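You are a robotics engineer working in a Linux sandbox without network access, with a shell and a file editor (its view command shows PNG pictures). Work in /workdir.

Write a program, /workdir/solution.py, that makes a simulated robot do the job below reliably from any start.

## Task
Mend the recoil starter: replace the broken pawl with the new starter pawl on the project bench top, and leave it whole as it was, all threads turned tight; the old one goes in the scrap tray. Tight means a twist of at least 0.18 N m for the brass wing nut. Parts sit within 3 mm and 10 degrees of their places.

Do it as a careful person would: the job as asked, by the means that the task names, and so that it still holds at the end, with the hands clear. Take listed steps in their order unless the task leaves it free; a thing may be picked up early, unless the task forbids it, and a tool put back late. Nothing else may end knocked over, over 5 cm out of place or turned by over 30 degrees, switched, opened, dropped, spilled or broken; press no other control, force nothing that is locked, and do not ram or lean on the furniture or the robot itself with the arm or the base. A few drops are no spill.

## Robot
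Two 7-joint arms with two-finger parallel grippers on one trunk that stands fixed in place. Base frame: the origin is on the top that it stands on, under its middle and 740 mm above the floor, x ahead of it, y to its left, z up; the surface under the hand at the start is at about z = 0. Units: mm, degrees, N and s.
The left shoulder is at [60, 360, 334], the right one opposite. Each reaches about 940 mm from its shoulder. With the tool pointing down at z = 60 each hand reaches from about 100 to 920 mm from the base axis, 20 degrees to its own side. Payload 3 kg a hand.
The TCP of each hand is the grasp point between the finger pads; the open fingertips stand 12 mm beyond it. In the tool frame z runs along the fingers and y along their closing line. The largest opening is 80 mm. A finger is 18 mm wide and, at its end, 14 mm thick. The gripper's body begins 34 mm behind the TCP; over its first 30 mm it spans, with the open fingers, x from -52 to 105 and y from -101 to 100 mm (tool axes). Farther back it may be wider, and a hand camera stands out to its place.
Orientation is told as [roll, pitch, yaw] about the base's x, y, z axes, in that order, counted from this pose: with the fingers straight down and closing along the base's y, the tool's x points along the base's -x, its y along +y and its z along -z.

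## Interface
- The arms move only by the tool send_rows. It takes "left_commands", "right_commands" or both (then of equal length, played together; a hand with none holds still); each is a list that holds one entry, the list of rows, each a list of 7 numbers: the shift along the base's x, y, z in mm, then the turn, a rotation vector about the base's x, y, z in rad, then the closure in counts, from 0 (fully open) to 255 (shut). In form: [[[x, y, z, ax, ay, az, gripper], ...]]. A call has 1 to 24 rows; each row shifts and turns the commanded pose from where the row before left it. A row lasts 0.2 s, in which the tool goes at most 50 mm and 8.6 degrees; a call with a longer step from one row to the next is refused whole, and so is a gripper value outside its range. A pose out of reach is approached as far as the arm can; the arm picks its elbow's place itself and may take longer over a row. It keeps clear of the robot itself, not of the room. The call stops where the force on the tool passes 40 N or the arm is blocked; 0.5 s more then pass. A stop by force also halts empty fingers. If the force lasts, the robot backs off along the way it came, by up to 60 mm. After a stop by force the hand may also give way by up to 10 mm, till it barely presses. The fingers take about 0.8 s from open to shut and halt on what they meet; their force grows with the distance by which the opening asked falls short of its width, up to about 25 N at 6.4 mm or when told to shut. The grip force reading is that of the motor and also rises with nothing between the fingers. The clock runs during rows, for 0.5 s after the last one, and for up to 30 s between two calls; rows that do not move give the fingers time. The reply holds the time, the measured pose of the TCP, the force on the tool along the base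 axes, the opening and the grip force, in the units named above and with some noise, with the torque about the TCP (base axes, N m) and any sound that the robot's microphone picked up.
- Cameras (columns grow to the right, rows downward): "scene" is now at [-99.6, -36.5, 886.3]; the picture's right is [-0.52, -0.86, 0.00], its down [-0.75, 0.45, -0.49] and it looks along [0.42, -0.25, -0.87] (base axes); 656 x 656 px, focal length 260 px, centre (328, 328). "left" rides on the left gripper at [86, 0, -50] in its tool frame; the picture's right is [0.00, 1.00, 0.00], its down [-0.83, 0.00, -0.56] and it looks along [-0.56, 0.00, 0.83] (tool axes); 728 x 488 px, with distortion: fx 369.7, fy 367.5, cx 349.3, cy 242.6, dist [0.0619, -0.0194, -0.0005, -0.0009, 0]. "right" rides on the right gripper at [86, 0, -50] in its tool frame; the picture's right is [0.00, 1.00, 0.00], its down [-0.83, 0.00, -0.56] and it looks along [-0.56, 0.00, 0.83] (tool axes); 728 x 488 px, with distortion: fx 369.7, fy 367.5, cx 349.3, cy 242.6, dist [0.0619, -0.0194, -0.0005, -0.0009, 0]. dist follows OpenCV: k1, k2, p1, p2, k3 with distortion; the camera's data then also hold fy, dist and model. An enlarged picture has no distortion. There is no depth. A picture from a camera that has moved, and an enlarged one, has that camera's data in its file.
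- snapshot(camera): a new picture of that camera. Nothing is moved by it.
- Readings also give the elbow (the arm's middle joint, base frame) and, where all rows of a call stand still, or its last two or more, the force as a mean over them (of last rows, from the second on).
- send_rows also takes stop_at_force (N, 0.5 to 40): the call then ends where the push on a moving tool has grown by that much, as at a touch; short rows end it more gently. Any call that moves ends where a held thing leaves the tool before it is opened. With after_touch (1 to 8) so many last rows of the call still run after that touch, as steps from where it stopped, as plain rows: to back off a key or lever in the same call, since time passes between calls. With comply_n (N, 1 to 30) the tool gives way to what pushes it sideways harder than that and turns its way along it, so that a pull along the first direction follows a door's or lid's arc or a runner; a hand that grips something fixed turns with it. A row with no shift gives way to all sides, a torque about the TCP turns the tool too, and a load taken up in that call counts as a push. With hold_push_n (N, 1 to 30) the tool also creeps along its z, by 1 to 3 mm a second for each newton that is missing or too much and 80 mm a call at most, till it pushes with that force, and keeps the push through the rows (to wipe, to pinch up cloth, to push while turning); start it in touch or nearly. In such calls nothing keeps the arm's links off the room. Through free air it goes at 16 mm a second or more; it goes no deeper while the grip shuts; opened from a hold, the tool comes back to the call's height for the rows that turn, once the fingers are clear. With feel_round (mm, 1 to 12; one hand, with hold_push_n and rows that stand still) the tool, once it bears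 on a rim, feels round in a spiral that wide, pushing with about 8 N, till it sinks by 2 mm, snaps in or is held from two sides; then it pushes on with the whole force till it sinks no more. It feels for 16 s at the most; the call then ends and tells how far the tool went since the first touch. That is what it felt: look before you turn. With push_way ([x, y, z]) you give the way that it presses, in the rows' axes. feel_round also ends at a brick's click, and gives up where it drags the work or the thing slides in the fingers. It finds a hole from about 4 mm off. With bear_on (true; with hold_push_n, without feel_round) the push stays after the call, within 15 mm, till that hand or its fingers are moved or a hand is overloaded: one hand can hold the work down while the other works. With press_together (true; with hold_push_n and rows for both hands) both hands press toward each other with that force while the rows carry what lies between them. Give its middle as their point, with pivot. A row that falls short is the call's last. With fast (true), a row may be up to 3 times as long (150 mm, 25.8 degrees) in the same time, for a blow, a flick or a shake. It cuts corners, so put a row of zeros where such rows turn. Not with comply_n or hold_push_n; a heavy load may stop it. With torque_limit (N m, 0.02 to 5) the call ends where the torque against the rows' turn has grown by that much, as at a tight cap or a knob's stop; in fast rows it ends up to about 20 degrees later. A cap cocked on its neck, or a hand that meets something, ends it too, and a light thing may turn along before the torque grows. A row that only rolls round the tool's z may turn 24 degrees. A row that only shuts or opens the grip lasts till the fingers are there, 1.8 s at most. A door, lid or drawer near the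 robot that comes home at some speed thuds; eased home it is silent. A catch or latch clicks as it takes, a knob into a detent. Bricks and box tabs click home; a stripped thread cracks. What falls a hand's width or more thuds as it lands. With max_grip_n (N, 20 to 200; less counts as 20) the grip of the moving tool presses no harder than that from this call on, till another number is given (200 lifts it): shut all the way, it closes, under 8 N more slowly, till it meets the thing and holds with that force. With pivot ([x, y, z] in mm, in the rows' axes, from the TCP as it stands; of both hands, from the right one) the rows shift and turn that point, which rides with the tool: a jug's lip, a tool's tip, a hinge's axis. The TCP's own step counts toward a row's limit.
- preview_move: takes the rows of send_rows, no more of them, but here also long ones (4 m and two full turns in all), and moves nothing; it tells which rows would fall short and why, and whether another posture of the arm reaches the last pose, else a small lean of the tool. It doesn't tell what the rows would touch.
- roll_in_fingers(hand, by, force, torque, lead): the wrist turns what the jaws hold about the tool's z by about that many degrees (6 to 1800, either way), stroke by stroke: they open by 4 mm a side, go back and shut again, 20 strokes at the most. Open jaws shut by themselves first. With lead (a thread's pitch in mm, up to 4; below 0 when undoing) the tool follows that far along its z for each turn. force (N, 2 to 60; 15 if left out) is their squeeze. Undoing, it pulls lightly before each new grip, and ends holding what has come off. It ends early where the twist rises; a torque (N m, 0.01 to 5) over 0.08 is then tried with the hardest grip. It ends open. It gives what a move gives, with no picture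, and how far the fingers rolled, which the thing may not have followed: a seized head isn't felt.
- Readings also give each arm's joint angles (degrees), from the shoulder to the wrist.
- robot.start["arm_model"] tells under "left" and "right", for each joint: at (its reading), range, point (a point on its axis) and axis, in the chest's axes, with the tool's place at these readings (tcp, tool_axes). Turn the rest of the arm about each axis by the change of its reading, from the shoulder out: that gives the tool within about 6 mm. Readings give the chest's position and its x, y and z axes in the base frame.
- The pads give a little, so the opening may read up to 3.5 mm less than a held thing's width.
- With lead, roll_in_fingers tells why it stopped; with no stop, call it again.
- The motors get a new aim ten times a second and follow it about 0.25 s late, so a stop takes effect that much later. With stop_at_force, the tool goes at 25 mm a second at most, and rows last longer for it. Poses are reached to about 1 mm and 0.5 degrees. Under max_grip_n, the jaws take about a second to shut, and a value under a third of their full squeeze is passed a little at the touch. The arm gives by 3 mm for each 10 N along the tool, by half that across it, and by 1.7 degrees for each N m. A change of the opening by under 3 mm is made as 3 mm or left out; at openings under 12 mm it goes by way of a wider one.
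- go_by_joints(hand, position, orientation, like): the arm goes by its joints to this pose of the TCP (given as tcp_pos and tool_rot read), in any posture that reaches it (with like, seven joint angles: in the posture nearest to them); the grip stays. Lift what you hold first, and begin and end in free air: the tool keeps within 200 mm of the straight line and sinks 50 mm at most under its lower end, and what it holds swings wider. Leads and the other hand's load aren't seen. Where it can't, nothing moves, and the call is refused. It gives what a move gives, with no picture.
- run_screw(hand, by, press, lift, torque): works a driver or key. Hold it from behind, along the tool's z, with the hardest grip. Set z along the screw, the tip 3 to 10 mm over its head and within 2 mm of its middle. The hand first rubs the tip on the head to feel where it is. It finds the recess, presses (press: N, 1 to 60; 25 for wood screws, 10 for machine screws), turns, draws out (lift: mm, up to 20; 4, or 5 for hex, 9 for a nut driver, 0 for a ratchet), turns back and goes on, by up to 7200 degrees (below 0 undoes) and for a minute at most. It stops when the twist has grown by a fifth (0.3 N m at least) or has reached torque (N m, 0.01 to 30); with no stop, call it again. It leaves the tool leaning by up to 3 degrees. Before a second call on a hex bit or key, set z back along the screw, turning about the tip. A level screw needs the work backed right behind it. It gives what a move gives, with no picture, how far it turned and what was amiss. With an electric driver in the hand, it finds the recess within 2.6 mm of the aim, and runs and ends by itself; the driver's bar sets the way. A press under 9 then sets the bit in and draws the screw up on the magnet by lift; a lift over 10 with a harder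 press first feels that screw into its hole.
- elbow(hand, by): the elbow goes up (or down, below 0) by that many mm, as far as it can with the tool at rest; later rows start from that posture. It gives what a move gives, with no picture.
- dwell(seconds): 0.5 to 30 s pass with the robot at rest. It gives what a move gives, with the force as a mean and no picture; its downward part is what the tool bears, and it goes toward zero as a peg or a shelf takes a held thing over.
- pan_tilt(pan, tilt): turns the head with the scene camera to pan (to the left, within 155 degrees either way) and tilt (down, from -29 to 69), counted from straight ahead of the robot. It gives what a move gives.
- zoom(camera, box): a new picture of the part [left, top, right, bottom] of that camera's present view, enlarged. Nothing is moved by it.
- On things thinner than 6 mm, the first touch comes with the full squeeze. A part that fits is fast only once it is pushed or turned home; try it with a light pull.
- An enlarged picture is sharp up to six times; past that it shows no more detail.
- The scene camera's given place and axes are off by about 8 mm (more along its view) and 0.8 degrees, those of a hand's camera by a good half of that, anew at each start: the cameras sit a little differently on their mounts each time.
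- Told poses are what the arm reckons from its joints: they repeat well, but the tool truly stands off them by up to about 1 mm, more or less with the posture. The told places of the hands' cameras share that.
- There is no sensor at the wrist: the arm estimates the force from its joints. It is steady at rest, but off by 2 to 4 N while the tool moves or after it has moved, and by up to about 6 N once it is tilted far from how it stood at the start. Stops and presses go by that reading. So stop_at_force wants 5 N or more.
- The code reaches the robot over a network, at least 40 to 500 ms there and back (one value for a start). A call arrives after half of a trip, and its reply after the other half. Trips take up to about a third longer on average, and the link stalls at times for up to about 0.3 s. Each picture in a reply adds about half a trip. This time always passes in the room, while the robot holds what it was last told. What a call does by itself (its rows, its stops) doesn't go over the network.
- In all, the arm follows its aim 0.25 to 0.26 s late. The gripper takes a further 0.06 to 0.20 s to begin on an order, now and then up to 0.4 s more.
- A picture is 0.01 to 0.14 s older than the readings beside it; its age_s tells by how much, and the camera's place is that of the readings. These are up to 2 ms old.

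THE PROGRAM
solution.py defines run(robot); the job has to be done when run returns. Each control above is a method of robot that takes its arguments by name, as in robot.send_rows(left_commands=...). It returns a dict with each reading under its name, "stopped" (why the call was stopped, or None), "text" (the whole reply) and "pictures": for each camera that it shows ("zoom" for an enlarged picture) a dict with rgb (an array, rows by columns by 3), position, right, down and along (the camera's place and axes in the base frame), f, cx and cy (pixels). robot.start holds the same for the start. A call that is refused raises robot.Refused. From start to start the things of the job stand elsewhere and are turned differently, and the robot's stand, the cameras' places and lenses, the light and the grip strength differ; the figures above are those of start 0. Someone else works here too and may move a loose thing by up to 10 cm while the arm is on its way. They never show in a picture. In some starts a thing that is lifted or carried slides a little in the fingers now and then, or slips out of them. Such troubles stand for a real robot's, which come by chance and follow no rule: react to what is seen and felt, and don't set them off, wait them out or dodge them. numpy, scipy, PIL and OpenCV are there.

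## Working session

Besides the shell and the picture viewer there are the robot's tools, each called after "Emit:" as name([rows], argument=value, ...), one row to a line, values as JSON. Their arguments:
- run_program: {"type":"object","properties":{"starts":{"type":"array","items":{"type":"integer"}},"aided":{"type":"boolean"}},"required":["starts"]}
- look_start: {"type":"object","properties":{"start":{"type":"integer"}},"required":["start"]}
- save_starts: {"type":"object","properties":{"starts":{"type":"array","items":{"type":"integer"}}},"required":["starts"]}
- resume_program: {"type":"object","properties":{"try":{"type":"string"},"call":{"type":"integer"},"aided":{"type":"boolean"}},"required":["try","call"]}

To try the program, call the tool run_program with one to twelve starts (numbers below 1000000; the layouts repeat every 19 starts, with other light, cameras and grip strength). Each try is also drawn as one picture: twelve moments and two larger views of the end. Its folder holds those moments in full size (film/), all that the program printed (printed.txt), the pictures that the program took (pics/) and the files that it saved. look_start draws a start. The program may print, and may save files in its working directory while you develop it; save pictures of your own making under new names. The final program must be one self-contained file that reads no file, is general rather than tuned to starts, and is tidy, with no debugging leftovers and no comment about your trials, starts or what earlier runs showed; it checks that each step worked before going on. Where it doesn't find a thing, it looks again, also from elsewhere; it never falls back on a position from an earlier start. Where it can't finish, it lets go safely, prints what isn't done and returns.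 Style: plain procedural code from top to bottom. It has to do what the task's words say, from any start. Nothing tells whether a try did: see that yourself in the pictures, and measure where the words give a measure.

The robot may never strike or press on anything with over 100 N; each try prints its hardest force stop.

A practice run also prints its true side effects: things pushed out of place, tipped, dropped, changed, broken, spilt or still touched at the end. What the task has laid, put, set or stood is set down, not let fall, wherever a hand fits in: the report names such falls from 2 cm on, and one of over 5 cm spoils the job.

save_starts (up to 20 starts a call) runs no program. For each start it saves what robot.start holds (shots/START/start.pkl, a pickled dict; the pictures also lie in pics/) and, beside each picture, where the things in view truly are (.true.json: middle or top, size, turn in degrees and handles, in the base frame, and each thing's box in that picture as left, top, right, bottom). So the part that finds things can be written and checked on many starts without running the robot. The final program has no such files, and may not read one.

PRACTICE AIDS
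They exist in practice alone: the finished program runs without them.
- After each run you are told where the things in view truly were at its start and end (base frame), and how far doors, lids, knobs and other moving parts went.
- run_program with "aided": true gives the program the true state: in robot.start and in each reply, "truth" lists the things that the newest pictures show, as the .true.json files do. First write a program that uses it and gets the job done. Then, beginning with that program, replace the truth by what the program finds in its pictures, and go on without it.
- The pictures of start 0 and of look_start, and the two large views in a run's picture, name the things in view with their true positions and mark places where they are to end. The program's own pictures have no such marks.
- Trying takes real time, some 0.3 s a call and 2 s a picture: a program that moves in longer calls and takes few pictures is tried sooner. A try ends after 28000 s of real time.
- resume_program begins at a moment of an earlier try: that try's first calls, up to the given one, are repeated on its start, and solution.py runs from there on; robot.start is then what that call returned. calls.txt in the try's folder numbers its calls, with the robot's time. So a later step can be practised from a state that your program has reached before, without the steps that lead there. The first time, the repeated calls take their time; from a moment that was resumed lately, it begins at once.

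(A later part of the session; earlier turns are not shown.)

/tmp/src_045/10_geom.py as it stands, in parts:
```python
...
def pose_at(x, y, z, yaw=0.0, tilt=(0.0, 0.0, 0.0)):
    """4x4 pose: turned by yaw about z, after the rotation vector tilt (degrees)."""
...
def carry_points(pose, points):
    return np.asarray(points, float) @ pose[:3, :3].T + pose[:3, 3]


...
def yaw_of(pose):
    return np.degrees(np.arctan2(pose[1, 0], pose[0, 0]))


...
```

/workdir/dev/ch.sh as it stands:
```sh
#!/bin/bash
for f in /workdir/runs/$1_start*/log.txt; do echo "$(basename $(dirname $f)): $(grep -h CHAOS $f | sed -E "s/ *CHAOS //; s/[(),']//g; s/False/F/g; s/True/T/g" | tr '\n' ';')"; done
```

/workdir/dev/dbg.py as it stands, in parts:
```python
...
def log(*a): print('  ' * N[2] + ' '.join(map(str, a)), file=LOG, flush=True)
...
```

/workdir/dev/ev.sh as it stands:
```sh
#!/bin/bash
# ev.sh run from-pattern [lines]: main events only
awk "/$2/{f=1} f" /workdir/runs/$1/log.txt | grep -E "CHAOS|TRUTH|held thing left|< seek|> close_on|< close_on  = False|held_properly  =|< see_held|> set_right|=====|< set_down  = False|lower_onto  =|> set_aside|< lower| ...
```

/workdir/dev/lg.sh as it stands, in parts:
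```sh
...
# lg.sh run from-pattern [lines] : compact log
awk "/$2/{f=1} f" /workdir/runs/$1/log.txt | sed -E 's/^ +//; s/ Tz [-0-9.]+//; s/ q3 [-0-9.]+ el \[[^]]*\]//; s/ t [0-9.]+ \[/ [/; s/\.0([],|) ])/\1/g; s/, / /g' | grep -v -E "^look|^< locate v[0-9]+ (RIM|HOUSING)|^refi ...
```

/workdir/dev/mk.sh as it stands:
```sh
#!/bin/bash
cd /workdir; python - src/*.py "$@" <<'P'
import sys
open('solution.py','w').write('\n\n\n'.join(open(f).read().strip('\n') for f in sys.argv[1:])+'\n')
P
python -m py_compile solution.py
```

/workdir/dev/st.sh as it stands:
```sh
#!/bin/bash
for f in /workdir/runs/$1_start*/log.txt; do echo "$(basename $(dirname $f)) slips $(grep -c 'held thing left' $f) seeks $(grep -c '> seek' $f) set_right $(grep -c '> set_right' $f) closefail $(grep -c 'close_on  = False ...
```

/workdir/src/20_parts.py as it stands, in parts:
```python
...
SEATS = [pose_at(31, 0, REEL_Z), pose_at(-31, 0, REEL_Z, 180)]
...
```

```bash
cd /workdir && python - <<'E'
import glob,re,numpy as np
for f in sorted(glob.glob('runs/04[69]_start*/log.txt')):
    L=[l.strip() for l in open(f).read().split('\n')]
    i=next(i for i,l in enumerate(L) if l.startswith('> put_on new pawl'))
    j=next(k for k in range(i,len(L)) if L[k].startswith('< lower_onto'))
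    seg=L[i:j]
    held=[l for l in seg if l.startswith('< see_held')][-1].split('True')[1]
    S=[l for l in seg if l.startswith('< see_starter')][-1].split('(')[1]
    k=max(k for k,l in enumerate(seg) if l.startswith('< lower '))
    sends=[l for l in seg[:k] if l.startswith('send#')]
    pos=lambda l: np.array(eval(re.search(r't \S+ (\[[^]]*\])',l).group(1)))
    kk=max(k for k,l in enumerate(seg) if l.startswith('< held_properly'))
    sn=[l for l in seg[kk:k] if l.startswith('send#')]
    st=[l for l in sn if not '!!' in l and not re.search(r' l 1[0-3] t',l)]
    feel=[l for l in seg[k:] if 'since the first touch' in l]
    sy=float(S.split('|')[1].split()[0]); a=np.radians(sy); R=np.array([[np.cos(a),np.sin(a)],[-np.sin(a),np.cos(a)]])
    out=''
    if feel:
        d=np.array(eval(re.search(r'touch: (\[[^]]*\])',feel[0]).group(1))); out='FEEL %s local %s'%(d,(R@d[:2]).round(1))
    drift=(R@(pos(sn[-1])-pos(st[-1]))[:2]).round(1) if st else ''
    print(f.split('/')[1],held,'yaw %.0f'%sy,seg[k].split('=')[1],'drift',drift,out)
E
```

```text
046_start50  (2.1 -0.3 -17.1|-12.3 t0.2) yaw -49  9.89 drift [0.4 0.2] FEEL [-0.7  0.5 -8.2] local [-0.8 -0.2]
046_start51  (2.4 -0.4 -14.8|-12.7 t0.6) yaw -67  2.07 drift [0.3 0.2] 
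046_start52  (-0.6 0.5 -16.5|168.8 t0.2) yaw -2  1.59 drift [ 0.1 -0.7] 
046_start53  (2.3 -0.1 -15.3|-12.2 t0.3) yaw -62  1.53 drift [0. 0.] 
046_start54  (1.9 -0.2 -15.5|-12.5 t0.4) yaw -36  1.28 drift [0. 0.] 
046_start55  (2.2 -0.2 -14.5|-11.9 t0.5) yaw -16  1.49 drift [0. 0.] 
046_start56  (1.1 -0.3 -16.7|-15.5 t0.7) yaw -33  1.71 drift [-0.3 -0.2] 
046_start57  (1.1 -0.2 -15.5|-11.4 t0.4) yaw -23  9.31 drift [-0.  -0.2] FEEL [0.  1.3 0. ] local [-0.5  1.2]
046_start58  (1.8 -0.4 -14.9|-13.1 t0.2) yaw -73  1.44 drift [-0.4  0.2] 
046_start59  (2.2 -0.4 -15.4|-11.6 t0.5) yaw -68  9.72 drift [0.1 0.1] FEEL [-1.3  0.7  0. ] local [-1.1 -0.9]
046_start60  (2.2 -0.1 -14.7|-12.7 t0.2) yaw -68  1.31 drift [0. 0.] 
046_start61  (2.4 -0.2 -17.0|-12.3 t0.2) yaw -42  1.62 drift [0. 0.] 
049_start62  (2.2 -0.3 -15.2|-13.0 t0.7) yaw -73  1.14 drift [0.6 0.1] 
049_start63  (1.4 -0.3 -14.0|-10.9 t0.3) yaw -46  1.43 drift [-0.1 -0.3] 
049_start64  (1.5 -0.2 -15.0|-12.5 t0.1) yaw -44  1.47 drift [0.4 0.2] 
049_start65  (2.0 -0.1 -14.8|-12.2 t0.3) yaw -28  1.35 drift [0.4 0.2] 
049_start66  (2.3 -0.3 -15.0|-11.8 t0.9) yaw -51  10.04 drift [ 0.2 -0.2] FEEL [-0.1  0.2 -8.3] local [-0.2  0. ]
049_start67  (2.7 -0.2 -14.7|-12.9 t0.3) yaw -64  1.27 drift [0. 0.] 
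049_start68  (1.7 -0.2 -15.4|-12.3 t0.4) yaw -51  1.38 drift [0. 0.] 
049_start69  (1.7 -0.2 -15.0|-13.3 t0.1) yaw -48  9.48 drift [-0.1 -0.3] FEEL [-0.1  0.3 -8.3] local [-0.3  0.1]
049_start70  (1.7 -0.1 -14.9|-11.9 t0.2) yaw -67  9.68 drift [-0.4  0.2] FEEL [-0.5  0.8  0.1] local [-0.9 -0.1]
049_start71  (2.2 -0.3 -15.4|-12.6 t0.5) yaw -2  1.28 drift [0. 0.] 
049_start72  (2.0 -0.1 -16.6|-13.1 t0.4) yaw -62  9.74 drift [-0.1  0. ] FEEL [ 0.   1.  -8.4] local [-0.9  0.5]
049_start73  (1.9 -0.1 -14.9|-12.5 t0.2) yaw -36  1.23 drift [0.3 0.1] 
```

```bash
cd /workdir && for r in 046_start57 046_start59 049_start70; do n=$(grep -n "since the first touch" runs/$r/log.txt | head -1 | cut -d: -f1); sed -n $((n-7)),$((n+12))p runs/$r/log.txt | sed -E 's/^ +//; s/ Tz [-0-9.]+//; s/ q3 [-0-9.]+ el \[[^]]*\]//; s/stopped in row//; s/the force on the tool changed by as much.*/touch/' | grep -v -E "^look|< locate|^>" | cut -c1-230; echo; done
```

```text
< held_properly  = True 
send#169 l 5 t 389.4 [302.5, -304.2, 77.6] [-0.1, 0.0, -11.3] F [0.6, -0.3, 0.3] w 30.9 
send#170 l 7 t 391.4 [302.5, -304.5, 77.6] [-0.1, 0.0, -11.8] F [-0.9, -0.3, 0.1] w 30.9 
send#171 l 12 t 393.9 [302.5, -304.8, 72.9] [-0.1, 0.0, -11.8] F [0.1, -0.5, 0.3] w 30.9 !!  8 (left hand): touch
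send#172 l 8 t 395.4 [302.4, -304.7, 72.8] [-0.1, 0.0, -11.8] F [-0.8, 0.7, 0.5] w 30.9 !!  4 (left hand): touch
send#173 l 8 t 396.9 [302.4, -304.7, 72.5] [-0.1, 0.0, -11.8] F [-0.6, 0.0, -0.3] w 30.9 !!  4 (left hand): touch
< lower left 63.19 = 9.31 
send#174 l 2 t 403.9 [302.0, -303.2, 64.7] [0.1, -0.1, -12.5] F [-0.4, -0.9, 0.5] w 30.9 !! the left tool went since the first touch: [0.0, 1.3, 0.0] /  2 (left hand): it sank and bears again, or is held from two sides; the comman
< lower_onto  = True 
send#175 l 1 t 405.0 [302.0, -303.2, 64.6] [0.1, -0.1, -12.5] F [0.0, -1.0, 0.1] w 43.9 
send#176 l 3 t 406.4 [302.4, -303.4, 99.8] [0.1, -0.1, -12.5] F [0.5, -0.4, -0.4] w 43.9 
< see_part  = True (303.6 -303.8 49.0|-23.7 t0.4)
< gone_home  = True 
send#178 l 17 t 410.8 [274.3, -294.0, 122.3] [0.1, 0.2, -113.0] F [0.9, -1.0, 0.2] w 43.9 

send#163 l 7 t 384.6 [393.0, -210.6, 77.2] [0.1, -0.3, -56.2] F [-2.2, -1.3, 1.0] w 30.4 
send#164 l 6 t 386.6 [392.2, -211.5, 77.2] [-0.1, 0.1, -56.7] F [-0.6, -0.3, -0.3] w 30.4 
send#165 l 6 t 388.6 [393.3, -210.9, 77.1] [-0.1, 0.1, -56.2] F [-1.0, -1.5, 0.9] w 30.4 
send#166 l 12 t 390.9 [393.5, -211.1, 72.5] [-0.1, 0.2, -56.2] F [-2.4, 1.2, 1.0] w 30.4 !!  7 (left hand): touch
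send#167 l 8 t 392.4 [393.4, -211.1, 72.5] [-0.1, 0.2, -56.2] F [-1.9, 0.0, 0.6] w 30.4 !!  4 (left hand): touch
send#168 l 8 t 393.9 [393.4, -211.0, 72.2] [-0.1, 0.2, -56.2] F [-2.2, 0.3, -0.2] w 30.4 !!  3 (left hand): touch
< lower left 62.48 = 9.72 
send#169 l 2 t 399.1 [392.0, -210.5, 64.4] [0.1, -0.4, -56.6] F [-1.4, 1.4, 0.8] w 30.4 !! the left tool went since the first touch: [-1.3, 0.7, 0.0] /  2 (left hand): it sank and bears again, or is held from two sides; the comman
< lower_onto  = True 
send#170 l 1 t 400.3 [392.0, -210.5, 64.4] [0.1, -0.4, -56.6] F [-0.6, 1.0, 0.2] w 43.5 
send#171 l 3 t 401.7 [392.8, -210.6, 99.0] [-0.2, -0.1, -56.6] F [-1.2, 1.2, -1.1] w 43.5 
< see_part  = True (392.8 -212.3 49.2|-69.2 t0.7)
< gone_home  = True 
send#173 l 17 t 406.4 [380.7, -184.0, 122.3] [0.3, 0.2, -157.8] F [-0.5, -1.3, 0.0] w 43.5 

send#159 l 7 t 390.8 [337.4, -277.7, 77.9] [0.2, 0.0, -55.2] F [-1.0, 1.4, -0.4] w 30.7 
send#160 l 6 t 392.9 [339.1, -277.5, 76.4] [0.2, 0.0, -55.2] F [-0.4, 1.3, -0.6] w 30.7 
send#161 l 7 t 395.2 [338.5, -277.7, 76.6] [-0.2, -0.2, -55.2] F [-0.7, 2.0, -0.1] w 30.7 
send#162 l 12 t 397.7 [338.5, -277.4, 72.0] [-0.2, -0.1, -55.2] F [-0.6, 0.1, 0.1] w 30.7 !!  8 (left hand): touch
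send#163 l 8 t 399.4 [338.4, -277.4, 72.0] [-0.2, -0.2, -55.2] F [-0.5, 0.2, -0.5] w 30.7 !!  4 (left hand): touch
send#164 l 8 t 401.0 [338.5, -277.3, 71.9] [-0.2, -0.2, -55.2] F [-1.2, 2.5, -1.4] w 30.7 !!  4 (left hand): touch
< lower left 62.22 = 9.68 
send#165 l 2 t 406.4 [337.8, -276.8, 63.7] [-0.1, -0.8, -55.5] F [-0.9, 2.0, 1.2] w 30.7 !! the left tool went since the first touch: [-0.5, 0.8, 0.1] /  2 (left hand): it sank and bears again, or is held from two sides; the comma
< lower_onto  = True 
send#166 l 1 t 407.7 [337.8, -276.7, 63.6] [-0.1, -0.8, -55.5] F [-1.0, 2.2, 0.4] w 43.7 
send#167 l 3 t 409.2 [338.1, -276.6, 99.0] [0.1, 0.2, -55.6] F [0.5, 2.6, -0.6] w 43.7 
< see_part  = True (338.7 -278.5 49.0|-68.8 t0.9)
< gone_home  = True 
send#169 l 17 t 414.1 [327.0, -250.3, 121.7] [-0.1, -0.1, -156.8] F [-0.2, 2.7, -0.4] w 43.7 
```

```bash
cd /workdir && cat > dev/bias.py <<'E'
exec(open('dev/vlib.py').read())
import re,sys
P=lambda t:(lambda m:pose_at(*map(float,m.groups())))(re.search(r'\((\S+) (\S+) (\S+)\|(\S+) t',t))
def H(l):
    m=re.search(r't \S+ (\[[^]]*\]) (\[[^]]*\])',l); p=pose_at(*eval(m.group(1))); p[:3,:3]=Rotation.from_euler('xyz',eval(m.group(2)),degrees=True).as_matrix(); return p
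rows=[]
for f in sorted(sum([glob.glob(f'runs/{r}_start*/log.txt') for r in sys.argv[1:]],[])):
    L=[l.strip() for l in open(f).read().split('\n')]
    i=next(i for i,l in enumerate(L) if l.startswith('> put_on new pawl'))
    j=next(k for k in range(i,len(L)) if L[k].startswith('< lower_onto'))
    seg=L[i:j]
    if not any(l.startswith('< lower ') for l in seg[max(k for k,l in enumerate(seg) if l.startswith('> lower_onto')):]): continue
    held=P([l for l in seg if l.startswith('< see_held')][-1]); S=P([l for l in seg if l.startswith('< see_starter')][-1])
    k=max(k for k,l in enumerate(seg) if l.startswith('< lower '))
    sends=[l for l in seg if l.startswith('send#')]
    kk=max(k for k,l in enumerate(seg) if l.startswith('< held_properly'))
    sn=[l for l in seg[kk:k] if l.startswith('send#')]
    top=[l for l in sn if H(l)[2,3]>H(sends[-1])[2,3]+10]
    top=top[-1] if top else [l for l in seg[:kk] if l.startswith('send#')][-1]
    seen=P(next(l for l in L[j:] if l.startswith('< see_part')))
    B=np.linalg.inv(S@SEATS[0]); eye=[0,-10,0]
    a,b,c=(carry_points(B@p,eye)[:2]-eye[:2] for p in (H(top)@held,H(sends[-1])@held,seen))
    miss=any('first touch' in l for l in seg)
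    rows.append([*a,*b,*c,miss]); print(f.split('/')[1],'above',a,'bottom',b,'seen',c,'yaw %.0f'%yaw_of(held),'MISS'*miss)
r=np.array(rows); print(r.mean(0),r.std(0)); print('miss',r[r[:,6]>0].mean(0))
E
python dev/bias.py 046 049
```

```text
046_start50 above [-0.12  0.12] bottom [-0.48 -0.15] seen [-0.69 -0.34] yaw -12 MISS
046_start51 above [-0.23  0.18] bottom [0.11 0.36] seen [0.14 0.06] yaw -13 
046_start52 above [-0.11  0.2 ] bottom [ 0.02 -0.52] seen [ 0.82 -0.08] yaw 169 
046_start53 above [ 0.01 -0.07] bottom [0.09 0.02] seen [-0.39 -0.14] yaw -12 
046_start54 above [-0.03 -0.15] bottom [ 0.42 -0.21] seen [ 0.57 -0.48] yaw -12 
046_start55 above [0.08 0.14] bottom [ 0.04 -0.08] seen [ 0.45 -0.08] yaw -12 
046_start56 above [0.1  0.32] bottom [-0.24  0.1 ] seen [-0.12 -0.46] yaw -16 
046_start57 above [-0.18  0.17] bottom [-1.25  1.21] seen [-0.65  1.25] yaw -11 MISS
046_start58 above [-0.14 -0.26] bottom [-0.49 -0.08] seen [-0.65 -0.06] yaw -13 
046_start59 above [0.13 0.48] bottom [-0.68 -0.51] seen [-1.22 -0.53] yaw -12 MISS
046_start60 above [-0.11 -0.03] bottom [0.13 0.01] seen [-0.53  0.16] yaw -13 
046_start61 above [-0.23  0.18] bottom [0.42 0.18] seen [0.62 0.14] yaw -12 
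049_start62 above [-0.05 -0.  ] bottom [0.51 0.16] seen [-0.05 -0.16] yaw -13 
049_start63 above [ 0.04 -0.16] bottom [-0.12 -0.33] seen [-0.15 -0.45] yaw -11 
049_start64 above [-0.13 -0.34] bottom [ 0.24 -0.13] seen [1.16 0.1 ] yaw -12 
049_start65 above [-0.33  0.21] bottom [0.12 0.42] seen [-0.69  0.15] yaw -12 
049_start66 above [-0.04  0.03] bottom [ 0.02 -0.35] seen [-0.42 -0.36] yaw -12 MISS
049_start67 above [ 0.16 -0.45] bottom [ 0.24 -0.3 ] seen [ 0.21 -0.35] yaw -13 
049_start68 above [0.15 0.03] bottom [ 0.09 -0.07] seen [ 0.88 -0.24] yaw -12 
049_start69 above [0.26 0.06] bottom [-0.25 -0.38] seen [-0.73 -0.25] yaw -13 MISS
049_start70 above [0.31 0.04] bottom [-0.69 -0.21] seen [-0.92 -0.3 ] yaw -12 MISS
049_start71 above [-0.23 -0.06] bottom [-0.13 -0.06] seen [-0.24 -0.45] yaw -13 
049_start72 above [-0.   -0.33] bottom [-0.78  0.5 ] seen [-0.94  0.07] yaw -13 MISS
049_start73 above [-0.01 -0.26] bottom [ 0.3  -0.16] seen [ 0.57 -0.09] yaw -12 
[-0.03  0.   -0.1  -0.02 -0.12 -0.12  0.29] [0.16 0.22 0.43 0.37 0.64 0.36 0.45]
miss [ 0.05  0.08 -0.59  0.01 -0.8  -0.06  1.  ]
```

```bash
cd /workdir && cp -r src /tmp/src_050 && sed -i 's/salt=3/salt=4/' dev/chaos.py && dev/mk.sh dev/dbg.py dev/chaos.py && awk 'length>120 {print FILENAME": "FNR}' src/*.py
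```

```text
(no output)
```

Emit:
run_program(starts=[3,5,6,8,9,11,12,14,15,17,18], aided=true)

```text
start 3: the program ran to its end; ended at 987 s after 265 calls; force stops 0; side effects: none; picture: runs/050_start3/film.png
truly, at the start (base frame, mm): recoil starter middle [295.0, -317.0, 44.0], turned -68.0 degrees; starter pawl middle [275.0, -268.0, 55.0], turned 112.0 degrees; guide plate middle [287.0, -297.0, 68.0], turned -68.0 degrees; starter pawl middle [146.0, -118.0, 18.0], turned -43.0 degrees; brass wing nut middle [287.0, -297.0, 83.0], turned -68.0 degrees; scrap tray inside top [516.0, -455.0, 4.0], turned -41.0 degrees; leaflet middle [694.0, -171.0, 133.0], turned -40.0 degrees; scrap tray middle [516.0, -455.0, 15.0], turned -41.0 degrees
truly, at the end (base frame, mm): recoil starter middle [298.0, -308.0, 44.0], turned -70.0 degrees; starter pawl middle [280.0, -258.0, 55.0], turned 111.0 degrees; guide plate middle [220.0, -41.0, 6.0], turned -69.0 degrees; starter pawl middle [146.0, -118.0, 18.0], turned -43.0 degrees; brass wing nut middle [280.0, -101.0, 9.0], turned 102.0 degrees; scrap tray inside top [516.0, -455.0, 4.0], turned -41.0 degrees; parts board middle [142.0, -123.0, 6.0], turned -43.0 degrees
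Stopped, as the broken pawl can't be found. Not done: swap the pawl, close the starter, scrap the broken pawl.

start 5: the program ran to its end; ended at 1554 s after 657 calls; force stops 0; side effects: none; picture: runs/050_start5/film.png
truly, at the start (base frame, mm): recoil starter middle [347.0, -327.0, 44.0], turned -72.0 degrees; starter pawl middle [331.0, -276.0, 55.0], turned 108.0 degrees; guide plate middle [340.0, -306.0, 68.0], turned -72.0 degrees; starter pawl middle [205.0, -129.0, 18.0], turned -45.0 degrees; brass wing nut middle [340.0, -306.0, 83.0], turned -72.0 degrees; broken pawl middle [346.0, -337.0, 55.0], turned -72.0 degrees; scrap tray inside top [547.0, -489.0, 4.0], turned -14.0 degrees; leaflet middle [720.0, -208.0, 133.0], turned -43.0 degrees; scrap tray middle [547.0, -489.0, 15.0], turned -14.0 degrees
truly, at the end (base frame, mm): recoil starter middle [347.0, -327.0, 44.0], turned -73.0 degrees; starter pawl middle [331.0, -277.0, 55.0], turned 107.0 degrees; guide plate middle [339.0, -306.0, 68.0], turned -72.0 degrees; brass wing nut middle [340.0, -306.0, 83.0], turned -62.0 degrees; broken pawl middle [546.0, -489.0, 9.0], turned 122.0 degrees; scrap tray inside top [547.0, -489.0, 4.0], turned -14.0 degrees; scrap tray middle [547.0, -489.0, 15.0], turned -14.0 degrees; leaflet middle [720.0, -208.0, 133.0], turned -43.0 degrees
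The wing nut is tight, at about 0.30 N m.
Done: the new pawl is in, the starter is closed and the broken pawl lies in the scrap tray.

start 6: the program ran to its end; ended at 1897 s after 784 calls; force stops 0; side effects: none; picture: runs/050_start6/film.png
truly, at the start (base frame, mm): recoil starter middle [386.0, -236.0, 44.0], turned -47.0 degrees; starter pawl middle [350.0, -197.0, 55.0], turned 133.0 degrees; guide plate middle [371.0, -220.0, 68.0], turned -47.0 degrees; starter pawl middle [183.0, -133.0, 18.0], turned -51.0 degrees; brass wing nut middle [371.0, -220.0, 83.0], turned -47.0 degrees; broken pawl middle [390.0, -245.0, 55.0], turned -47.0 degrees; scrap tray inside top [493.0, -468.0, 4.0], turned -60.0 degrees; leaflet middle [613.0, -133.0, 133.0], turned -50.0 degrees; scrap tray middle [493.0, -468.0, 15.0], turned -60.0 degrees
truly, at the end (base frame, mm): recoil starter middle [379.0, -230.0, 44.0], turned -47.0 degrees; starter pawl middle [343.0, -192.0, 55.0], turned 135.0 degrees; guide plate middle [364.0, -214.0, 68.0], turned 129.0 degrees; brass wing nut middle [364.0, -214.0, 83.0], turned 136.0 degrees; broken pawl middle [500.0, -469.0, 10.0], turned -19.0 degrees; scrap tray inside top [493.0, -468.0, 4.0], turned -60.0 degrees; scrap tray middle [493.0, -468.0, 15.0], turned -60.0 degrees; leaflet middle [613.0, -133.0, 133.0], turned -50.0 degrees
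The wing nut is tight, at about 0.47 N m.
Done: the new pawl is in, the starter is closed and the broken pawl lies in the scrap tray.

start 8: the program ran to its end; ended at 1494 s after 439 calls; force stops 0; side effects: none; picture: runs/050_start8/film.png
truly, at the start (base frame, mm): recoil starter middle [383.0, -215.0, 44.0], turned -28.0 degrees; starter pawl middle [336.0, -190.0, 55.0], turned 152.0 degrees; guide plate middle [363.0, -205.0, 68.0], turned -28.0 degrees; starter pawl middle [174.0, -113.0, 18.0], turned -36.0 degrees; brass wing nut middle [363.0, -205.0, 83.0], turned -28.0 degrees; broken pawl middle [389.0, -223.0, 55.0], turned -28.0 degrees; scrap tray inside top [492.0, -447.0, 4.0], turned -35.0 degrees; scrap tray middle [492.0, -447.0, 15.0], turned -35.0 degrees; leaflet middle [636.0, -121.0, 133.0], turned -42.0 degrees; parts board middle [171.0, -118.0, 6.0], turned -36.0 degrees
truly, at the end (base frame, mm): recoil starter middle [382.0, -215.0, 44.0], turned -28.0 degrees; guide plate middle [280.0, 48.0, 6.0], turned 89.0 degrees; starter pawl middle [262.0, -179.0, 16.0], turned -171.0 degrees; brass wing nut middle [270.0, -51.0, 9.0], turned -85.0 degrees; broken pawl middle [211.0, -10.0, 6.0], turned -85.0 degrees; scrap tray inside top [492.0, -447.0, 4.0], turned -35.0 degrees; parts board middle [171.0, -118.0, 6.0], turned -36.0 degrees; leaflet middle [636.0, -121.0, 133.0], turned -42.0 degrees
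Stopped, as the sound pawl can't be found. Not done: swap the pawl, close the starter, scrap the broken pawl.

start 9: the program ran to its end; ended at 839 s after 444 calls; force stops 0; side effects: none; picture: runs/050_start9/film.png
truly, at the start (base frame, mm): recoil starter middle [319.0, -314.0, 44.0], turned -52.0 degrees; starter pawl middle [286.0, -273.0, 55.0], turned 128.0 degrees; guide plate middle [305.0, -297.0, 68.0], turned -52.0 degrees; starter pawl middle [214.0, -134.0, 18.0], turned -38.0 degrees; brass wing nut middle [305.0, -297.0, 83.0], turned -52.0 degrees; broken pawl middle [321.0, -324.0, 55.0], turned -52.0 degrees; scrap tray inside top [501.0, -452.0, 4.0], turned -54.0 degrees; leaflet middle [602.0, -121.0, 133.0], turned -52.0 degrees; scrap tray middle [501.0, -452.0, 15.0], turned -54.0 degrees; parts board middle [210.0, -138.0, 6.0], turned -38.0 degrees
truly, at the end (base frame, mm): recoil starter middle [318.0, -313.0, 44.0], turned -52.0 degrees; starter pawl middle [285.0, -272.0, 55.0], turned 128.0 degrees; guide plate middle [305.0, -296.0, 68.0], turned -70.0 degrees; brass wing nut middle [304.0, -296.0, 83.0], turned 132.0 degrees; broken pawl middle [501.0, -452.0, 10.0], turned -90.0 degrees; scrap tray inside top [501.0, -452.0, 4.0], turned -54.0 degrees; scrap tray middle [501.0, -452.0, 15.0], turned -54.0 degrees; leaflet middle [602.0, -121.0, 133.0], turned -52.0 degrees
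The wing nut is tight, at about 0.57 N m.
Done: the new pawl is in, the starter is closed and the broken pawl lies in the scrap tray.

start 11: the program ran to its end; ended at 1049 s after 554 calls; force stops 0; side effects: none; picture: runs/050_start11/film.png
truly, at the start (base frame, mm): recoil starter middle [420.0, -196.0, 44.0], turned -51.0 degrees; starter pawl middle [386.0, -155.0, 55.0], turned 129.0 degrees; guide plate middle [406.0, -179.0, 68.0], turned -51.0 degrees; starter pawl middle [148.0, -121.0, 18.0], turned -51.0 degrees; brass wing nut middle [406.0, -179.0, 83.0], turned -51.0 degrees; broken pawl middle [422.0, -205.0, 55.0], turned -51.0 degrees; scrap tray inside top [506.0, -456.0, 4.0], turned -70.0 degrees; leaflet middle [636.0, -113.0, 133.0], turned -45.0 degrees; scrap tray middle [506.0, -456.0, 15.0], turned -70.0 degrees
truly, at the end (base frame, mm): recoil starter middle [419.0, -196.0, 44.0], turned -51.0 degrees; starter pawl middle [386.0, -155.0, 55.0], turned 129.0 degrees; guide plate middle [405.0, -179.0, 68.0], turned 131.0 degrees; brass wing nut middle [405.0, -179.0, 83.0], turned 141.0 degrees; broken pawl middle [508.0, -457.0, 10.0], turned -162.0 degrees; scrap tray inside top [506.0, -456.0, 4.0], turned -70.0 degrees; scrap tray middle [506.0, -456.0, 15.0], turned -70.0 degrees; leaflet middle [636.0, -113.0, 133.0], turned -45.0 degrees
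The wing nut is tight, at about 0.30 N m.
Done: the new pawl is in, the starter is closed and the broken pawl lies in the scrap tray.

start 12: the program ran to its end; ended at 1137 s after 427 calls; force stops 0; side effects: none; picture: runs/050_start12/film.png
truly, at the start (base frame, mm): recoil starter middle [367.0, -232.0, 44.0], turned -48.0 degrees; starter pawl middle [332.0, -192.0, 55.0], turned 132.0 degrees; guide plate middle [353.0, -215.0, 68.0], turned -48.0 degrees; starter pawl middle [141.0, -123.0, 18.0], turned -61.0 degrees; brass wing nut middle [353.0, -215.0, 83.0], turned -48.0 degrees; broken pawl middle [370.0, -241.0, 55.0], turned -48.0 degrees; scrap tray inside top [496.0, -465.0, 4.0], turned -28.0 degrees; scrap tray middle [496.0, -465.0, 15.0], turned -28.0 degrees; leaflet middle [654.0, -137.0, 133.0], turned -38.0 degrees; parts board middle [136.0, -126.0, 6.0], turned -61.0 degrees
truly, at the end (base frame, mm): recoil starter middle [359.0, -231.0, 44.0], turned -48.0 degrees; starter pawl middle [324.0, -191.0, 55.0], turned 130.0 degrees; guide plate middle [199.0, -29.0, 6.0], turned -69.0 degrees; starter pawl middle [141.0, -123.0, 18.0], turned -61.0 degrees; brass wing nut middle [279.0, -51.0, 9.0], turned -94.0 degrees; broken pawl middle [363.0, -240.0, 55.0], turned -44.0 degrees; scrap tray inside top [496.0, -465.0, 4.0], turned -28.0 degrees; leaflet middle [654.0, -137.0, 133.0], turned -38.0 degrees; scrap tray middle [496.0, -465.0, 15.0], turned -28.0 degrees; parts board middle [136.0, -126.0, 6.0], turned -61.0 degrees
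Stopped, as the broken pawl can't be picked up. Not done: swap the pawl, close the starter, scrap the broken pawl.

start 14: the program ran to its end; ended at 1089 s after 505 calls; force stops 0; side effects: none; picture: runs/050_start14/film.png
truly, at the start (base frame, mm): recoil starter middle [328.0, -277.0, 44.0], turned -2.0 degrees; starter pawl middle [275.0, -275.0, 55.0], turned 178.0 degrees; guide plate middle [306.0, -276.0, 68.0], turned -2.0 degrees; starter pawl middle [174.0, -99.0, 18.0], turned -42.0 degrees; brass wing nut middle [306.0, -276.0, 83.0], turned -2.0 degrees; broken pawl middle [337.0, -281.0, 55.0], turned -2.0 degrees; scrap tray inside top [500.0, -437.0, 4.0], turned -41.0 degrees; leaflet middle [641.0, -154.0, 133.0], turned -31.0 degrees; scrap tray middle [500.0, -437.0, 15.0], turned -41.0 degrees
truly, at the end (base frame, mm): recoil starter middle [328.0, -276.0, 44.0], turned -3.0 degrees; starter pawl middle [275.0, -274.0, 55.0], turned 177.0 degrees; guide plate middle [305.0, -275.0, 68.0], turned 22.0 degrees; brass wing nut middle [306.0, -275.0, 83.0], turned 0.0 degrees; broken pawl middle [501.0, -437.0, 10.0], turned 90.0 degrees; scrap tray inside top [500.0, -437.0, 4.0], turned -41.0 degrees; scrap tray middle [500.0, -437.0, 15.0], turned -41.0 degrees; leaflet middle [641.0, -154.0, 133.0], turned -31.0 degrees
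The wing nut is tight, at about 0.59 N m.
Done: the new pawl is in, the starter is closed and the broken pawl lies in the scrap tray.

start 15: the program ran to its end; ended at 1195 s after 568 calls; force stops 0; side effects: none; picture: runs/050_start15/film.png
truly, at the start (base frame, mm): recoil starter middle [276.0, -317.0, 44.0], turned -62.0 degrees; starter pawl middle [252.0, -270.0, 55.0], turned 118.0 degrees; guide plate middle [266.0, -297.0, 68.0], turned -62.0 degrees; starter pawl middle [184.0, -107.0, 18.0], turned -50.0 degrees; brass wing nut middle [266.0, -297.0, 83.0], turned -62.0 degrees; scrap tray inside top [516.0, -435.0, 4.0], turned -58.0 degrees; scrap tray middle [516.0, -435.0, 15.0], turned -58.0 degrees; leaflet middle [648.0, -140.0, 133.0], turned -35.0 degrees; parts board middle [179.0, -111.0, 6.0], turned -50.0 degrees
truly, at the end (base frame, mm): recoil starter middle [285.0, -314.0, 44.0], turned -62.0 degrees; starter pawl middle [261.0, -267.0, 55.0], turned 118.0 degrees; guide plate middle [275.0, -294.0, 68.0], turned -137.0 degrees; brass wing nut middle [275.0, -294.0, 83.0], turned -54.0 degrees; broken pawl middle [518.0, -435.0, 10.0], turned -90.0 degrees; scrap tray inside top [516.0, -435.0, 4.0], turned -58.0 degrees; scrap tray middle [516.0, -435.0, 15.0], turned -58.0 degrees; leaflet middle [648.0, -140.0, 133.0], turned -35.0 degrees
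The wing nut is tight, at about 0.39 N m.
Done: the new pawl is in, the starter is closed and the broken pawl lies in the scrap tray.

start 17: the program ran to its end; ended at 2481 s after 988 calls; force stops 0; side effects: none; picture: runs/050_start17/film.png
truly, at the start (base frame, mm): recoil starter middle [372.0, -229.0, 44.0], turned -17.0 degrees; starter pawl middle [321.0, -214.0, 55.0], turned 163.0 degrees; guide plate middle [351.0, -223.0, 68.0], turned -17.0 degrees; starter pawl middle [175.0, -109.0, 18.0], turned -57.0 degrees; scrap tray inside top [518.0, -444.0, 4.0], turned -64.0 degrees; leaflet middle [638.0, -114.0, 133.0], turned -52.0 degrees; scrap tray middle [518.0, -444.0, 15.0], turned -64.0 degrees
truly, at the end (base frame, mm): recoil starter middle [371.0, -224.0, 44.0], turned -18.0 degrees; starter pawl middle [320.0, -208.0, 55.0], turned 159.0 degrees; guide plate middle [351.0, -218.0, 68.0], turned 16.0 degrees; brass wing nut middle [350.0, -218.0, 83.0], turned -7.0 degrees; broken pawl middle [517.0, -444.0, 10.0], turned -90.0 degrees; scrap tray inside top [518.0, -444.0, 4.0], turned -64.0 degrees; scrap tray middle [518.0, -444.0, 15.0], turned -64.0 degrees; leaflet middle [638.0, -114.0, 133.0], turned -52.0 degrees
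The wing nut is tight, at about 0.39 N m.
Done: the new pawl is in, the starter is closed and the broken pawl lies in the scrap tray.

start 18: the program ran to its end; ended at 872 s after 436 calls; force stops 0; side effects: none; picture: runs/050_start18/film.png
truly, at the start (base frame, mm): recoil starter middle [285.0, -326.0, 44.0], turned -34.0 degrees; guide plate middle [267.0, -314.0, 68.0], turned -34.0 degrees; scrap tray inside top [476.0, -466.0, 4.0], turned -39.0 degrees; leaflet middle [668.0, -167.0, 133.0], turned -56.0 degrees; scrap tray middle [476.0, -466.0, 15.0], turned -39.0 degrees
truly, at the end (base frame, mm): recoil starter middle [298.0, -324.0, 44.0], turned -33.0 degrees; starter pawl middle [253.0, -295.0, 55.0], turned 148.0 degrees; guide plate middle [279.0, -312.0, 68.0], turned 4.0 degrees; brass wing nut middle [279.0, -312.0, 83.0], turned 155.0 degrees; broken pawl middle [474.0, -467.0, 10.0], turned -91.0 degrees; scrap tray inside top [476.0, -466.0, 4.0], turned -39.0 degrees; scrap tray middle [476.0, -466.0, 15.0], turned -39.0 degrees; leaflet middle [668.0, -167.0, 133.0], turned -56.0 degrees
The wing nut is tight, at about 0.37 N m.
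Done: the new pawl is in, the starter is closed and the broken pawl lies in the scrap tray.
```

```bash
cd /workdir && dev/ch.sh 050; dev/st.sh 050 | cut -c1-100; echo; dev/ev.sh 050_start3 "swap_the_pawl" 50
```

```text
050_start11: wing nut F F r 166;new pawl T F r 113;guide plate T F r 169;broken pawl F T r 103;
050_start12: guide plate F F r 56;broken pawl F F r 12;
050_start14: wing nut F F r 148;broken pawl F F r 126;new pawl T F r 60;broken pawl F T r 159;
050_start15: wing nut F F r 84;broken pawl F F r 144;new pawl T F r 158;guide plate T F r 145;
050_start17: wing nut F F r 106;new pawl T F r 18;guide plate T F r 61;wing nut T F r 39;
050_start18: new pawl T F r 91;guide plate T F r 151;
050_start3: wing nut F F r 26;broken pawl F F r 36;
050_start5: wing nut F F r 115;broken pawl F F r 166;new pawl T F r 151;wing nut T F r 160;broken pawl F T r 120;
050_start6: guide plate F F r 151;guide plate T F r 63;broken pawl F T r 69;
050_start8: wing nut F F r 169;guide plate F F r 168;new pawl T F r 130;
050_start9: wing nut F F r 114;guide plate F F r 132;
050_start11 slips 0 seeks 8 set_right 2 closefail 0 feel 0 pick_ups 11 surveys 1/1 40N 0 cal 0.78 0.
050_start12 slips 0 seeks 13 set_right 0 closefail 8 feel 0 pick_ups 2 surveys 1/1 40N 0 cal 0.83 0.
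050_start14 slips 0 seeks 6 set_right 1 closefail 0 feel 0 pick_ups 9 surveys 1/1 40N 0 cal 0.79 0.8
050_start15 slips 0 seeks 9 set_right 2 closefail 0 feel 0 pick_ups 10 surveys 1/1 40N 0 cal 0.78 0.
050_start17 slips 5 seeks 25 set_right 12 closefail 2 feel 0 pick_ups 24 surveys 1/1 40N 0 cal 0.85 
050_start18 slips 0 seeks 3 set_right 0 closefail 0 feel 0 pick_ups 6 surveys 1/1 40N 0 cal 0.81 0.8
050_start3 slips 0 seeks 4 set_right 0 closefail 0 feel 0 pick_ups 1 surveys 1/1 40N 1 cal 0.79 0.90
050_start5 slips 0 seeks 13 set_right 3 closefail 0 feel 0 pick_ups 12 surveys 1/1 40N 1 cal 0.80 0.
050_start6 slips 2 seeks 11 set_right 7 closefail 0 feel 0 pick_ups 15 surveys 1/1 40N 0 cal 0.83 0.
050_start8 slips 2 seeks 10 set_right 2 closefail 0 feel 0 pick_ups 8 surveys 1/1 40N 0 cal 0.80 0.8
050_start9 slips 0 seeks 5 set_right 0 closefail 0 feel 0 pick_ups 6 surveys 1/1 40N 0 cal 0.75 0.89

===== swap_the_pawl after call 173
> close_on broken pawl (301.9 -316.8 49|-69.4 t0) [(298.1 -318.2 67.3|-69.4 t0) 36 22.20]
< lower 67.27 = -0.87 
TRUTH broken pawl [298 -318 68] -70 0
> set_aside 
CHAOS ('broken pawl' False False) r 36
TRUTH broken pawl [352 -317 53] -22 49
< match_both ['v50' 'v52'] broken pawl = [0.40 (323 -353.4 60.6|-42.3 t88.7)]
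< match_both ['v50' 'v54'] broken pawl = [0.42 (323.1 -353.4 60.5|-56.7 t89.4)]
< match_both ['v50' 'v59'] broken pawl = [0.41 (319.2 -343.2 68.9|-42.8 t86)]
< match_both ['v50' 'v60'] broken pawl = [0.40 (317.6 -340.1 72.4|-69.1 t90.2)]
< match_both ['v53' 'v62'] broken pawl = [0.00 None]
< match_both ['v54' 'v66'] broken pawl = [0.00 None]
< match_both ['v54' 'v67'] broken pawl = [0.00 None]
< match_both ['v53' 'v69'] broken pawl = [0.35 (276.2 -104.6 10.7|-148.8 t152.7)]
< match_both ['v61' 'v71'] broken pawl = [0.38 (285.2 -283.1 48.6|-61.2 t28.4)]
< match_both ['v50' 'v75'] broken pawl = [0.31 (319 -343.4 68.2|-10.3 t85.5)]
< match_both ['v66' 'v76'] broken pawl = [0.35 (327.1 -347.6 66.3|171.7 t83.2)]
< match_both ['v71' 'v77'] broken pawl = [0.25 (274.7 -264.6 79.5|-71.2 t36.6)]
< match_both ['v68' 'v78'] broken pawl = [0.35 (485 -105.9 12.2|-77.8 t33.2)]
< match_both ['v66' 'v83'] broken pawl = [0.35 (326.6 -365.6 54.7|-57.4 t90.8)]
< match_both ['v53' 'v84'] broken pawl = [0.00 None]
< match_both ['v70' 'v85'] broken pawl = [0.30 (303.6 -212.3 31.5|-97.3 t29.4)]
< match_both ['v80' 'v86'] broken pawl = [0.42 (344 -308.3 53.5|-78.2 t86)]
< match_both ['v61' 'v88'] broken pawl = [0.33 (275.7 -271.3 74.5|117.3 t149.4)]
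< match_both ['v50' 'v92'] broken pawl = [0.43 (327.4 -367.5 53.3|-106.2 t88.9)]
< match_both ['v86' 'v93'] broken pawl = [0.35 (343.9 -308.3 53.6|-72.7 t86.1)]
< match_both ['v61' 'v94'] broken pawl = [0.38 (282 -278.5 59.2|120.4 t149.1)]
< match_both ['v50' 'v95'] broken pawl = [0.45 (335 -368.3 51.6|-174.2 t86.1)]
< match_both ['v50' 'v96'] broken pawl = [0.43 (323.6 -364.2 58.3|13.2 t115.3)]
< match_both ['v70' 'v97'] broken pawl = [0.37 (297.5 -194.6 52.9|104.5 t61.7)]
< match_both ['v50' 'v99'] broken pawl = [0.10 (326.6 -350.2 58.1|-158.2 t122.7)]
< match_both ['v53' 'v100'] broken pawl = [0.28 (280.2 -107.2 16.5|-149.1 t148.7)]
< match_both ['v77' 'v101'] broken pawl = [0.10 (290.9 -274.4 77.6|-78 t4.7)]
```

```bash
cd /workdir && dev/ev.sh 050_start12 "swap_the_pawl" 60; echo; echo; dev/ev.sh 050_start8 "swap_the_pawl" 70
```

```text
===== swap_the_pawl after call 157
> close_on broken pawl (374.2 -238.1 49.1|-48.6 t0) [(371.2 -240.8 67.4|-48.6 t0) 36 22.20]
< lower 67.43 = 0.47 
TRUTH broken pawl [370 -241 68] -49 0
> set_aside 
CHAOS ('broken pawl' False False) r 12
TRUTH broken pawl [370 -241 55] -47 0
< match_both ['v47' 'v49'] broken pawl = [0.86 (374.4 -237.6 49.1|-47.4 t0.6)]
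< seek = None (374.4 -237.6 49.1|-47.4 t0.6)
< set_down = False 
< see_part = True (374.5 -237.4 49.1|-47.2 t0.6)
> close_on broken pawl (374.5 -237.4 49.1|-47.2 t0.6) [(372.2 -240.1 62.8|-27.2 t0) 33.83 22.83]
< lower 62.78 = -0.38 
< close_on = False 
< match_both ['v55' 'v57'] broken pawl = [0.88 (373.9 -238 49.4|-45.2 t1.1)]
< seek = None (373.9 -238 49.4|-45.2 t1.1)
< see_part = True (374 -237.6 49.3|-45.4 t1.1)
> close_on broken pawl (374 -237.6 49.3|-45.4 t1.1) [(371.7 -239.6 63|-65.4 t0) 34.86 23.86]
< lower 62.97 = -0.67 
< see_part = True (373.1 -237.9 49.4|-47.6 t1.3)
< see_part = True (373.1 -238.1 49.3|-46.6 t1.3)
> close_on broken pawl (373.1 -238.1 49.3|-46.6 t1.3) [(370.8 -240.8 62.9|153.4 t0) 33.83 22.83]
< lower 62.90 = -0.70 
< close_on = False 
< match_both ['v65' 'v67'] broken pawl = [0.87 (372.5 -238.7 49.2|-45.1 t1.3)]
< seek = None (372.5 -238.7 49.2|-45.1 t1.3)
< see_part = True (372.6 -238.4 49.1|-44.7 t1.3)
> close_on broken pawl (372.6 -238.4 49.1|-44.7 t1.3) [(373.5 -245.7 62.7|-54.7 t0) 34.74 23.74]
< lower 62.75 = -0.85 
TRUTH recoil starter [364 -233 44] -50 0
TRUTH starter pawl [329 -192 55] 128 0
TRUTH starter pawl [141 -123 18] -61 0
TRUTH broken pawl [367 -242 55] -45 0
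< see_part = True (370.9 -238.7 49.1|-45.4 t1.4)
< see_part = True (371.1 -238.5 49.2|-45.6 t1.4)
> close_on broken pawl (371.1 -238.5 49.2|-45.6 t1.4) [(368.8 -240.6 62.8|-65.6 t0) 34.85 23.85]
< lower 62.83 = -0.53 
< see_part = False 
< match_both ['v75' 'v77'] broken pawl = [0.88 (369.3 -238.9 49.1|-45.7 t1.3)]
< seek = None (369.3 -238.9 49.1|-45.7 t1.3)
< see_part = True (369.4 -239.1 49|-44.8 t1.3)
> close_on broken pawl (369.4 -239.1 49|-44.8 t1.3) [(362 -238 62.6|-44.8 t0) 33.12 22.12]
< lower 62.60 = -0.50 
< close_on = False 
< match_both ['v82' 'v84'] broken pawl = [0.87 (368.9 -239.3 49.4|-45.6 t1.1)]
< seek = None (368.9 -239.3 49.4|-45.6 t1.1)
< see_part = True (369.2 -239.1 49.4|-45.3 t1.1)
> close_on broken pawl (369.2 -239.1 49.4|-45.3 t1.1) [(367.6 -240.9 63|-95.3 t0) 31.97 20.97]
< lower 63.05 = -0.75 
TRUTH broken pawl [365 -243 55] -51 0
< close_on = False 
< match_both ['v90' 'v92'] broken pawl = [0.87 (368.9 -240.4 49.1|-50.3 t1.6)]
< seek = None (368.9 -240.4 49.1|-50.3 t1.6)
< see_part = True (368.8 -239.9 49.2|-50.1 t1.6)
> close_on broken pawl (368.8 -239.9 49.2|-50.1 t1.6) [(372.4 -244.2 62.7|-20.1 t0) 33.16 22.16]
< lower 62.72 = 3.18 
< close_on = False 
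< match_both ['v97' 'v99'] broken pawl = [0.89 (369.1 -240 49.4|-50.7 t1.4)]
< seek = None (369.1 -240 49.4|-50.7 t1.4)
< see_part = True (369.5 -240.7 49.5|-50 t1.4)


===== swap_the_pawl after call 181
> close_on broken pawl (390.8 -218.8 49|-28 t0) [(388.9 -222.4 67.3|-28 t0) 36 22.20]
< lower 67.30 = -1.30 
TRUTH broken pawl [389 -222 69] -28 0
> set_aside 
TRUTH broken pawl [211 -10 18] -85 0
TRUTH broken pawl [211 -10 6] -85 0
< lower 14.61 = 2.99 
< see_part = True (215.3 -10 -0.1|-85.6 t0.2)
< see_part = True (173.9 -112.4 12.2|-35.7 t1.5)
> close_on new pawl (173.9 -112.4 12.2|-35.7 t1.5) [(172.6 -111.1 27.2|-24 t0) 44 30.80]
< lower 27.20 = -0.90 
TRUTH starter pawl [174 -113 32] -36 0
< see_held = True (1.8 -0.3 -14.9|-12.5 t0.1)
< held_properly = True 
CHAOS ('new pawl' True False) r 130
TRUTH starter pawl [336 -190 55] 152 0
TRUTH starter pawl [262 -179 16] -171 90
< lower_onto = False 
< match_both ['v52' 'v59'] new pawl = [0.27 (425.4 -262.1 51.6|154.3 t30.9)]
< match_both ['v53' 'v60'] new pawl = [0.88 (334.5 -190.4 49.2|152.5 t1)]
< seek = None (334.5 -190.4 49.2|152.5 t1)
< see_part = True (335.2 -190.2 49.2|152.1 t1)
> close_on new pawl (335.2 -190.2 49.2|152.1 t1) [(337.1 -191.4 64.1|-16.2 t0) 44 30.80]
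< lower 64.13 = -0.63 
TRUTH starter pawl [335 -190 69] 152 0
< see_held = True (-2.3 0.3 -14.7|168.5 t0.3)
< held_properly = True 
send#240 l 28 [342.4 -194.1 122] [0.1 -0.1 -35.1] row 5 (left hand): the held thing the tool
TRUTH starter pawl [340 -149 55] 124 90
TRUTH starter pawl [262 -179 16] -171 90
< lower_onto = False 
< match_both ['v64' 'v66'] new pawl = [0.84 (344.9 -146.4 55.4|129.4 t89.7)]
< seek = None (344.9 -146.4 55.4|129.4 t89.7)
< see_part = True (344 -145.2 55.3|129.5 t89.7)
> close_on new pawl (344 -145.2 55.3|129.5 t89.7) [(339.5 -148.3 63.3|-55.9 t0) 22.06 11.06]
< lower 63.26 = 1.74 
TRUTH starter pawl [340 -149 55] 111 91
TRUTH starter pawl [340 -149 68] 111 91
TRUTH starter pawl [262 -179 16] -171 90
< see_held = True (-1.8 4.9 -9.4|-159.3 t88.2)
< held_properly = False 
> set_right 
> set_aside -186.03
TRUTH starter pawl [170 -118 31] -26 91
TRUTH starter pawl [170 -118 18] -25 91
TRUTH starter pawl [262 -179 16] -171 90
< lower 25.50 = 2.70 
TRUTH starter pawl [170 -118 17] -6 90
< match_both ['v70' 'v72'] new pawl = [0.95 (169.1 -123.6 18.1|-60.9 t90.9)]
< seek = None (169.1 -123.6 18.1|-60.9 t90.9)
< see_part = True (169.1 -123.1 17.8|-60.3 t90.9)
> close_on new pawl (169.1 -123.1 17.8|-60.3 t90.9) [(169.7 -117.6 26|-96.1 t0) 42.05 31.05]
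< lower 25.98 = -0.38 
TRUTH starter pawl [170 -118 17] -11 90
TRUTH starter pawl [262 -179 16] -171 90
TRUTH starter pawl [169 -118 32] -11 90
< see_held = True (6.4 -0.1 -8.4|75 t90.3)
< held_properly = False 
> set_right 
> set_aside 
TRUTH starter pawl [171 -118 89] 29 90
TRUTH starter pawl [262 -179 16] -171 90
TRUTH starter pawl [166 -113 40] 139 34
TRUTH starter pawl [167 -113 22] 139 34
TRUTH starter pawl [262 -179 16] -171 90
< lower 27.51 = -0.11 
TRUTH starter pawl [170 -116 18] 140 0
< match_both ['v76' 'v78'] new pawl = [0.91 (169.8 -116.4 12.1|139.4 t1.1)]
< seek = None (169.8 -116.4 12.1|139.4 t1.1)
```

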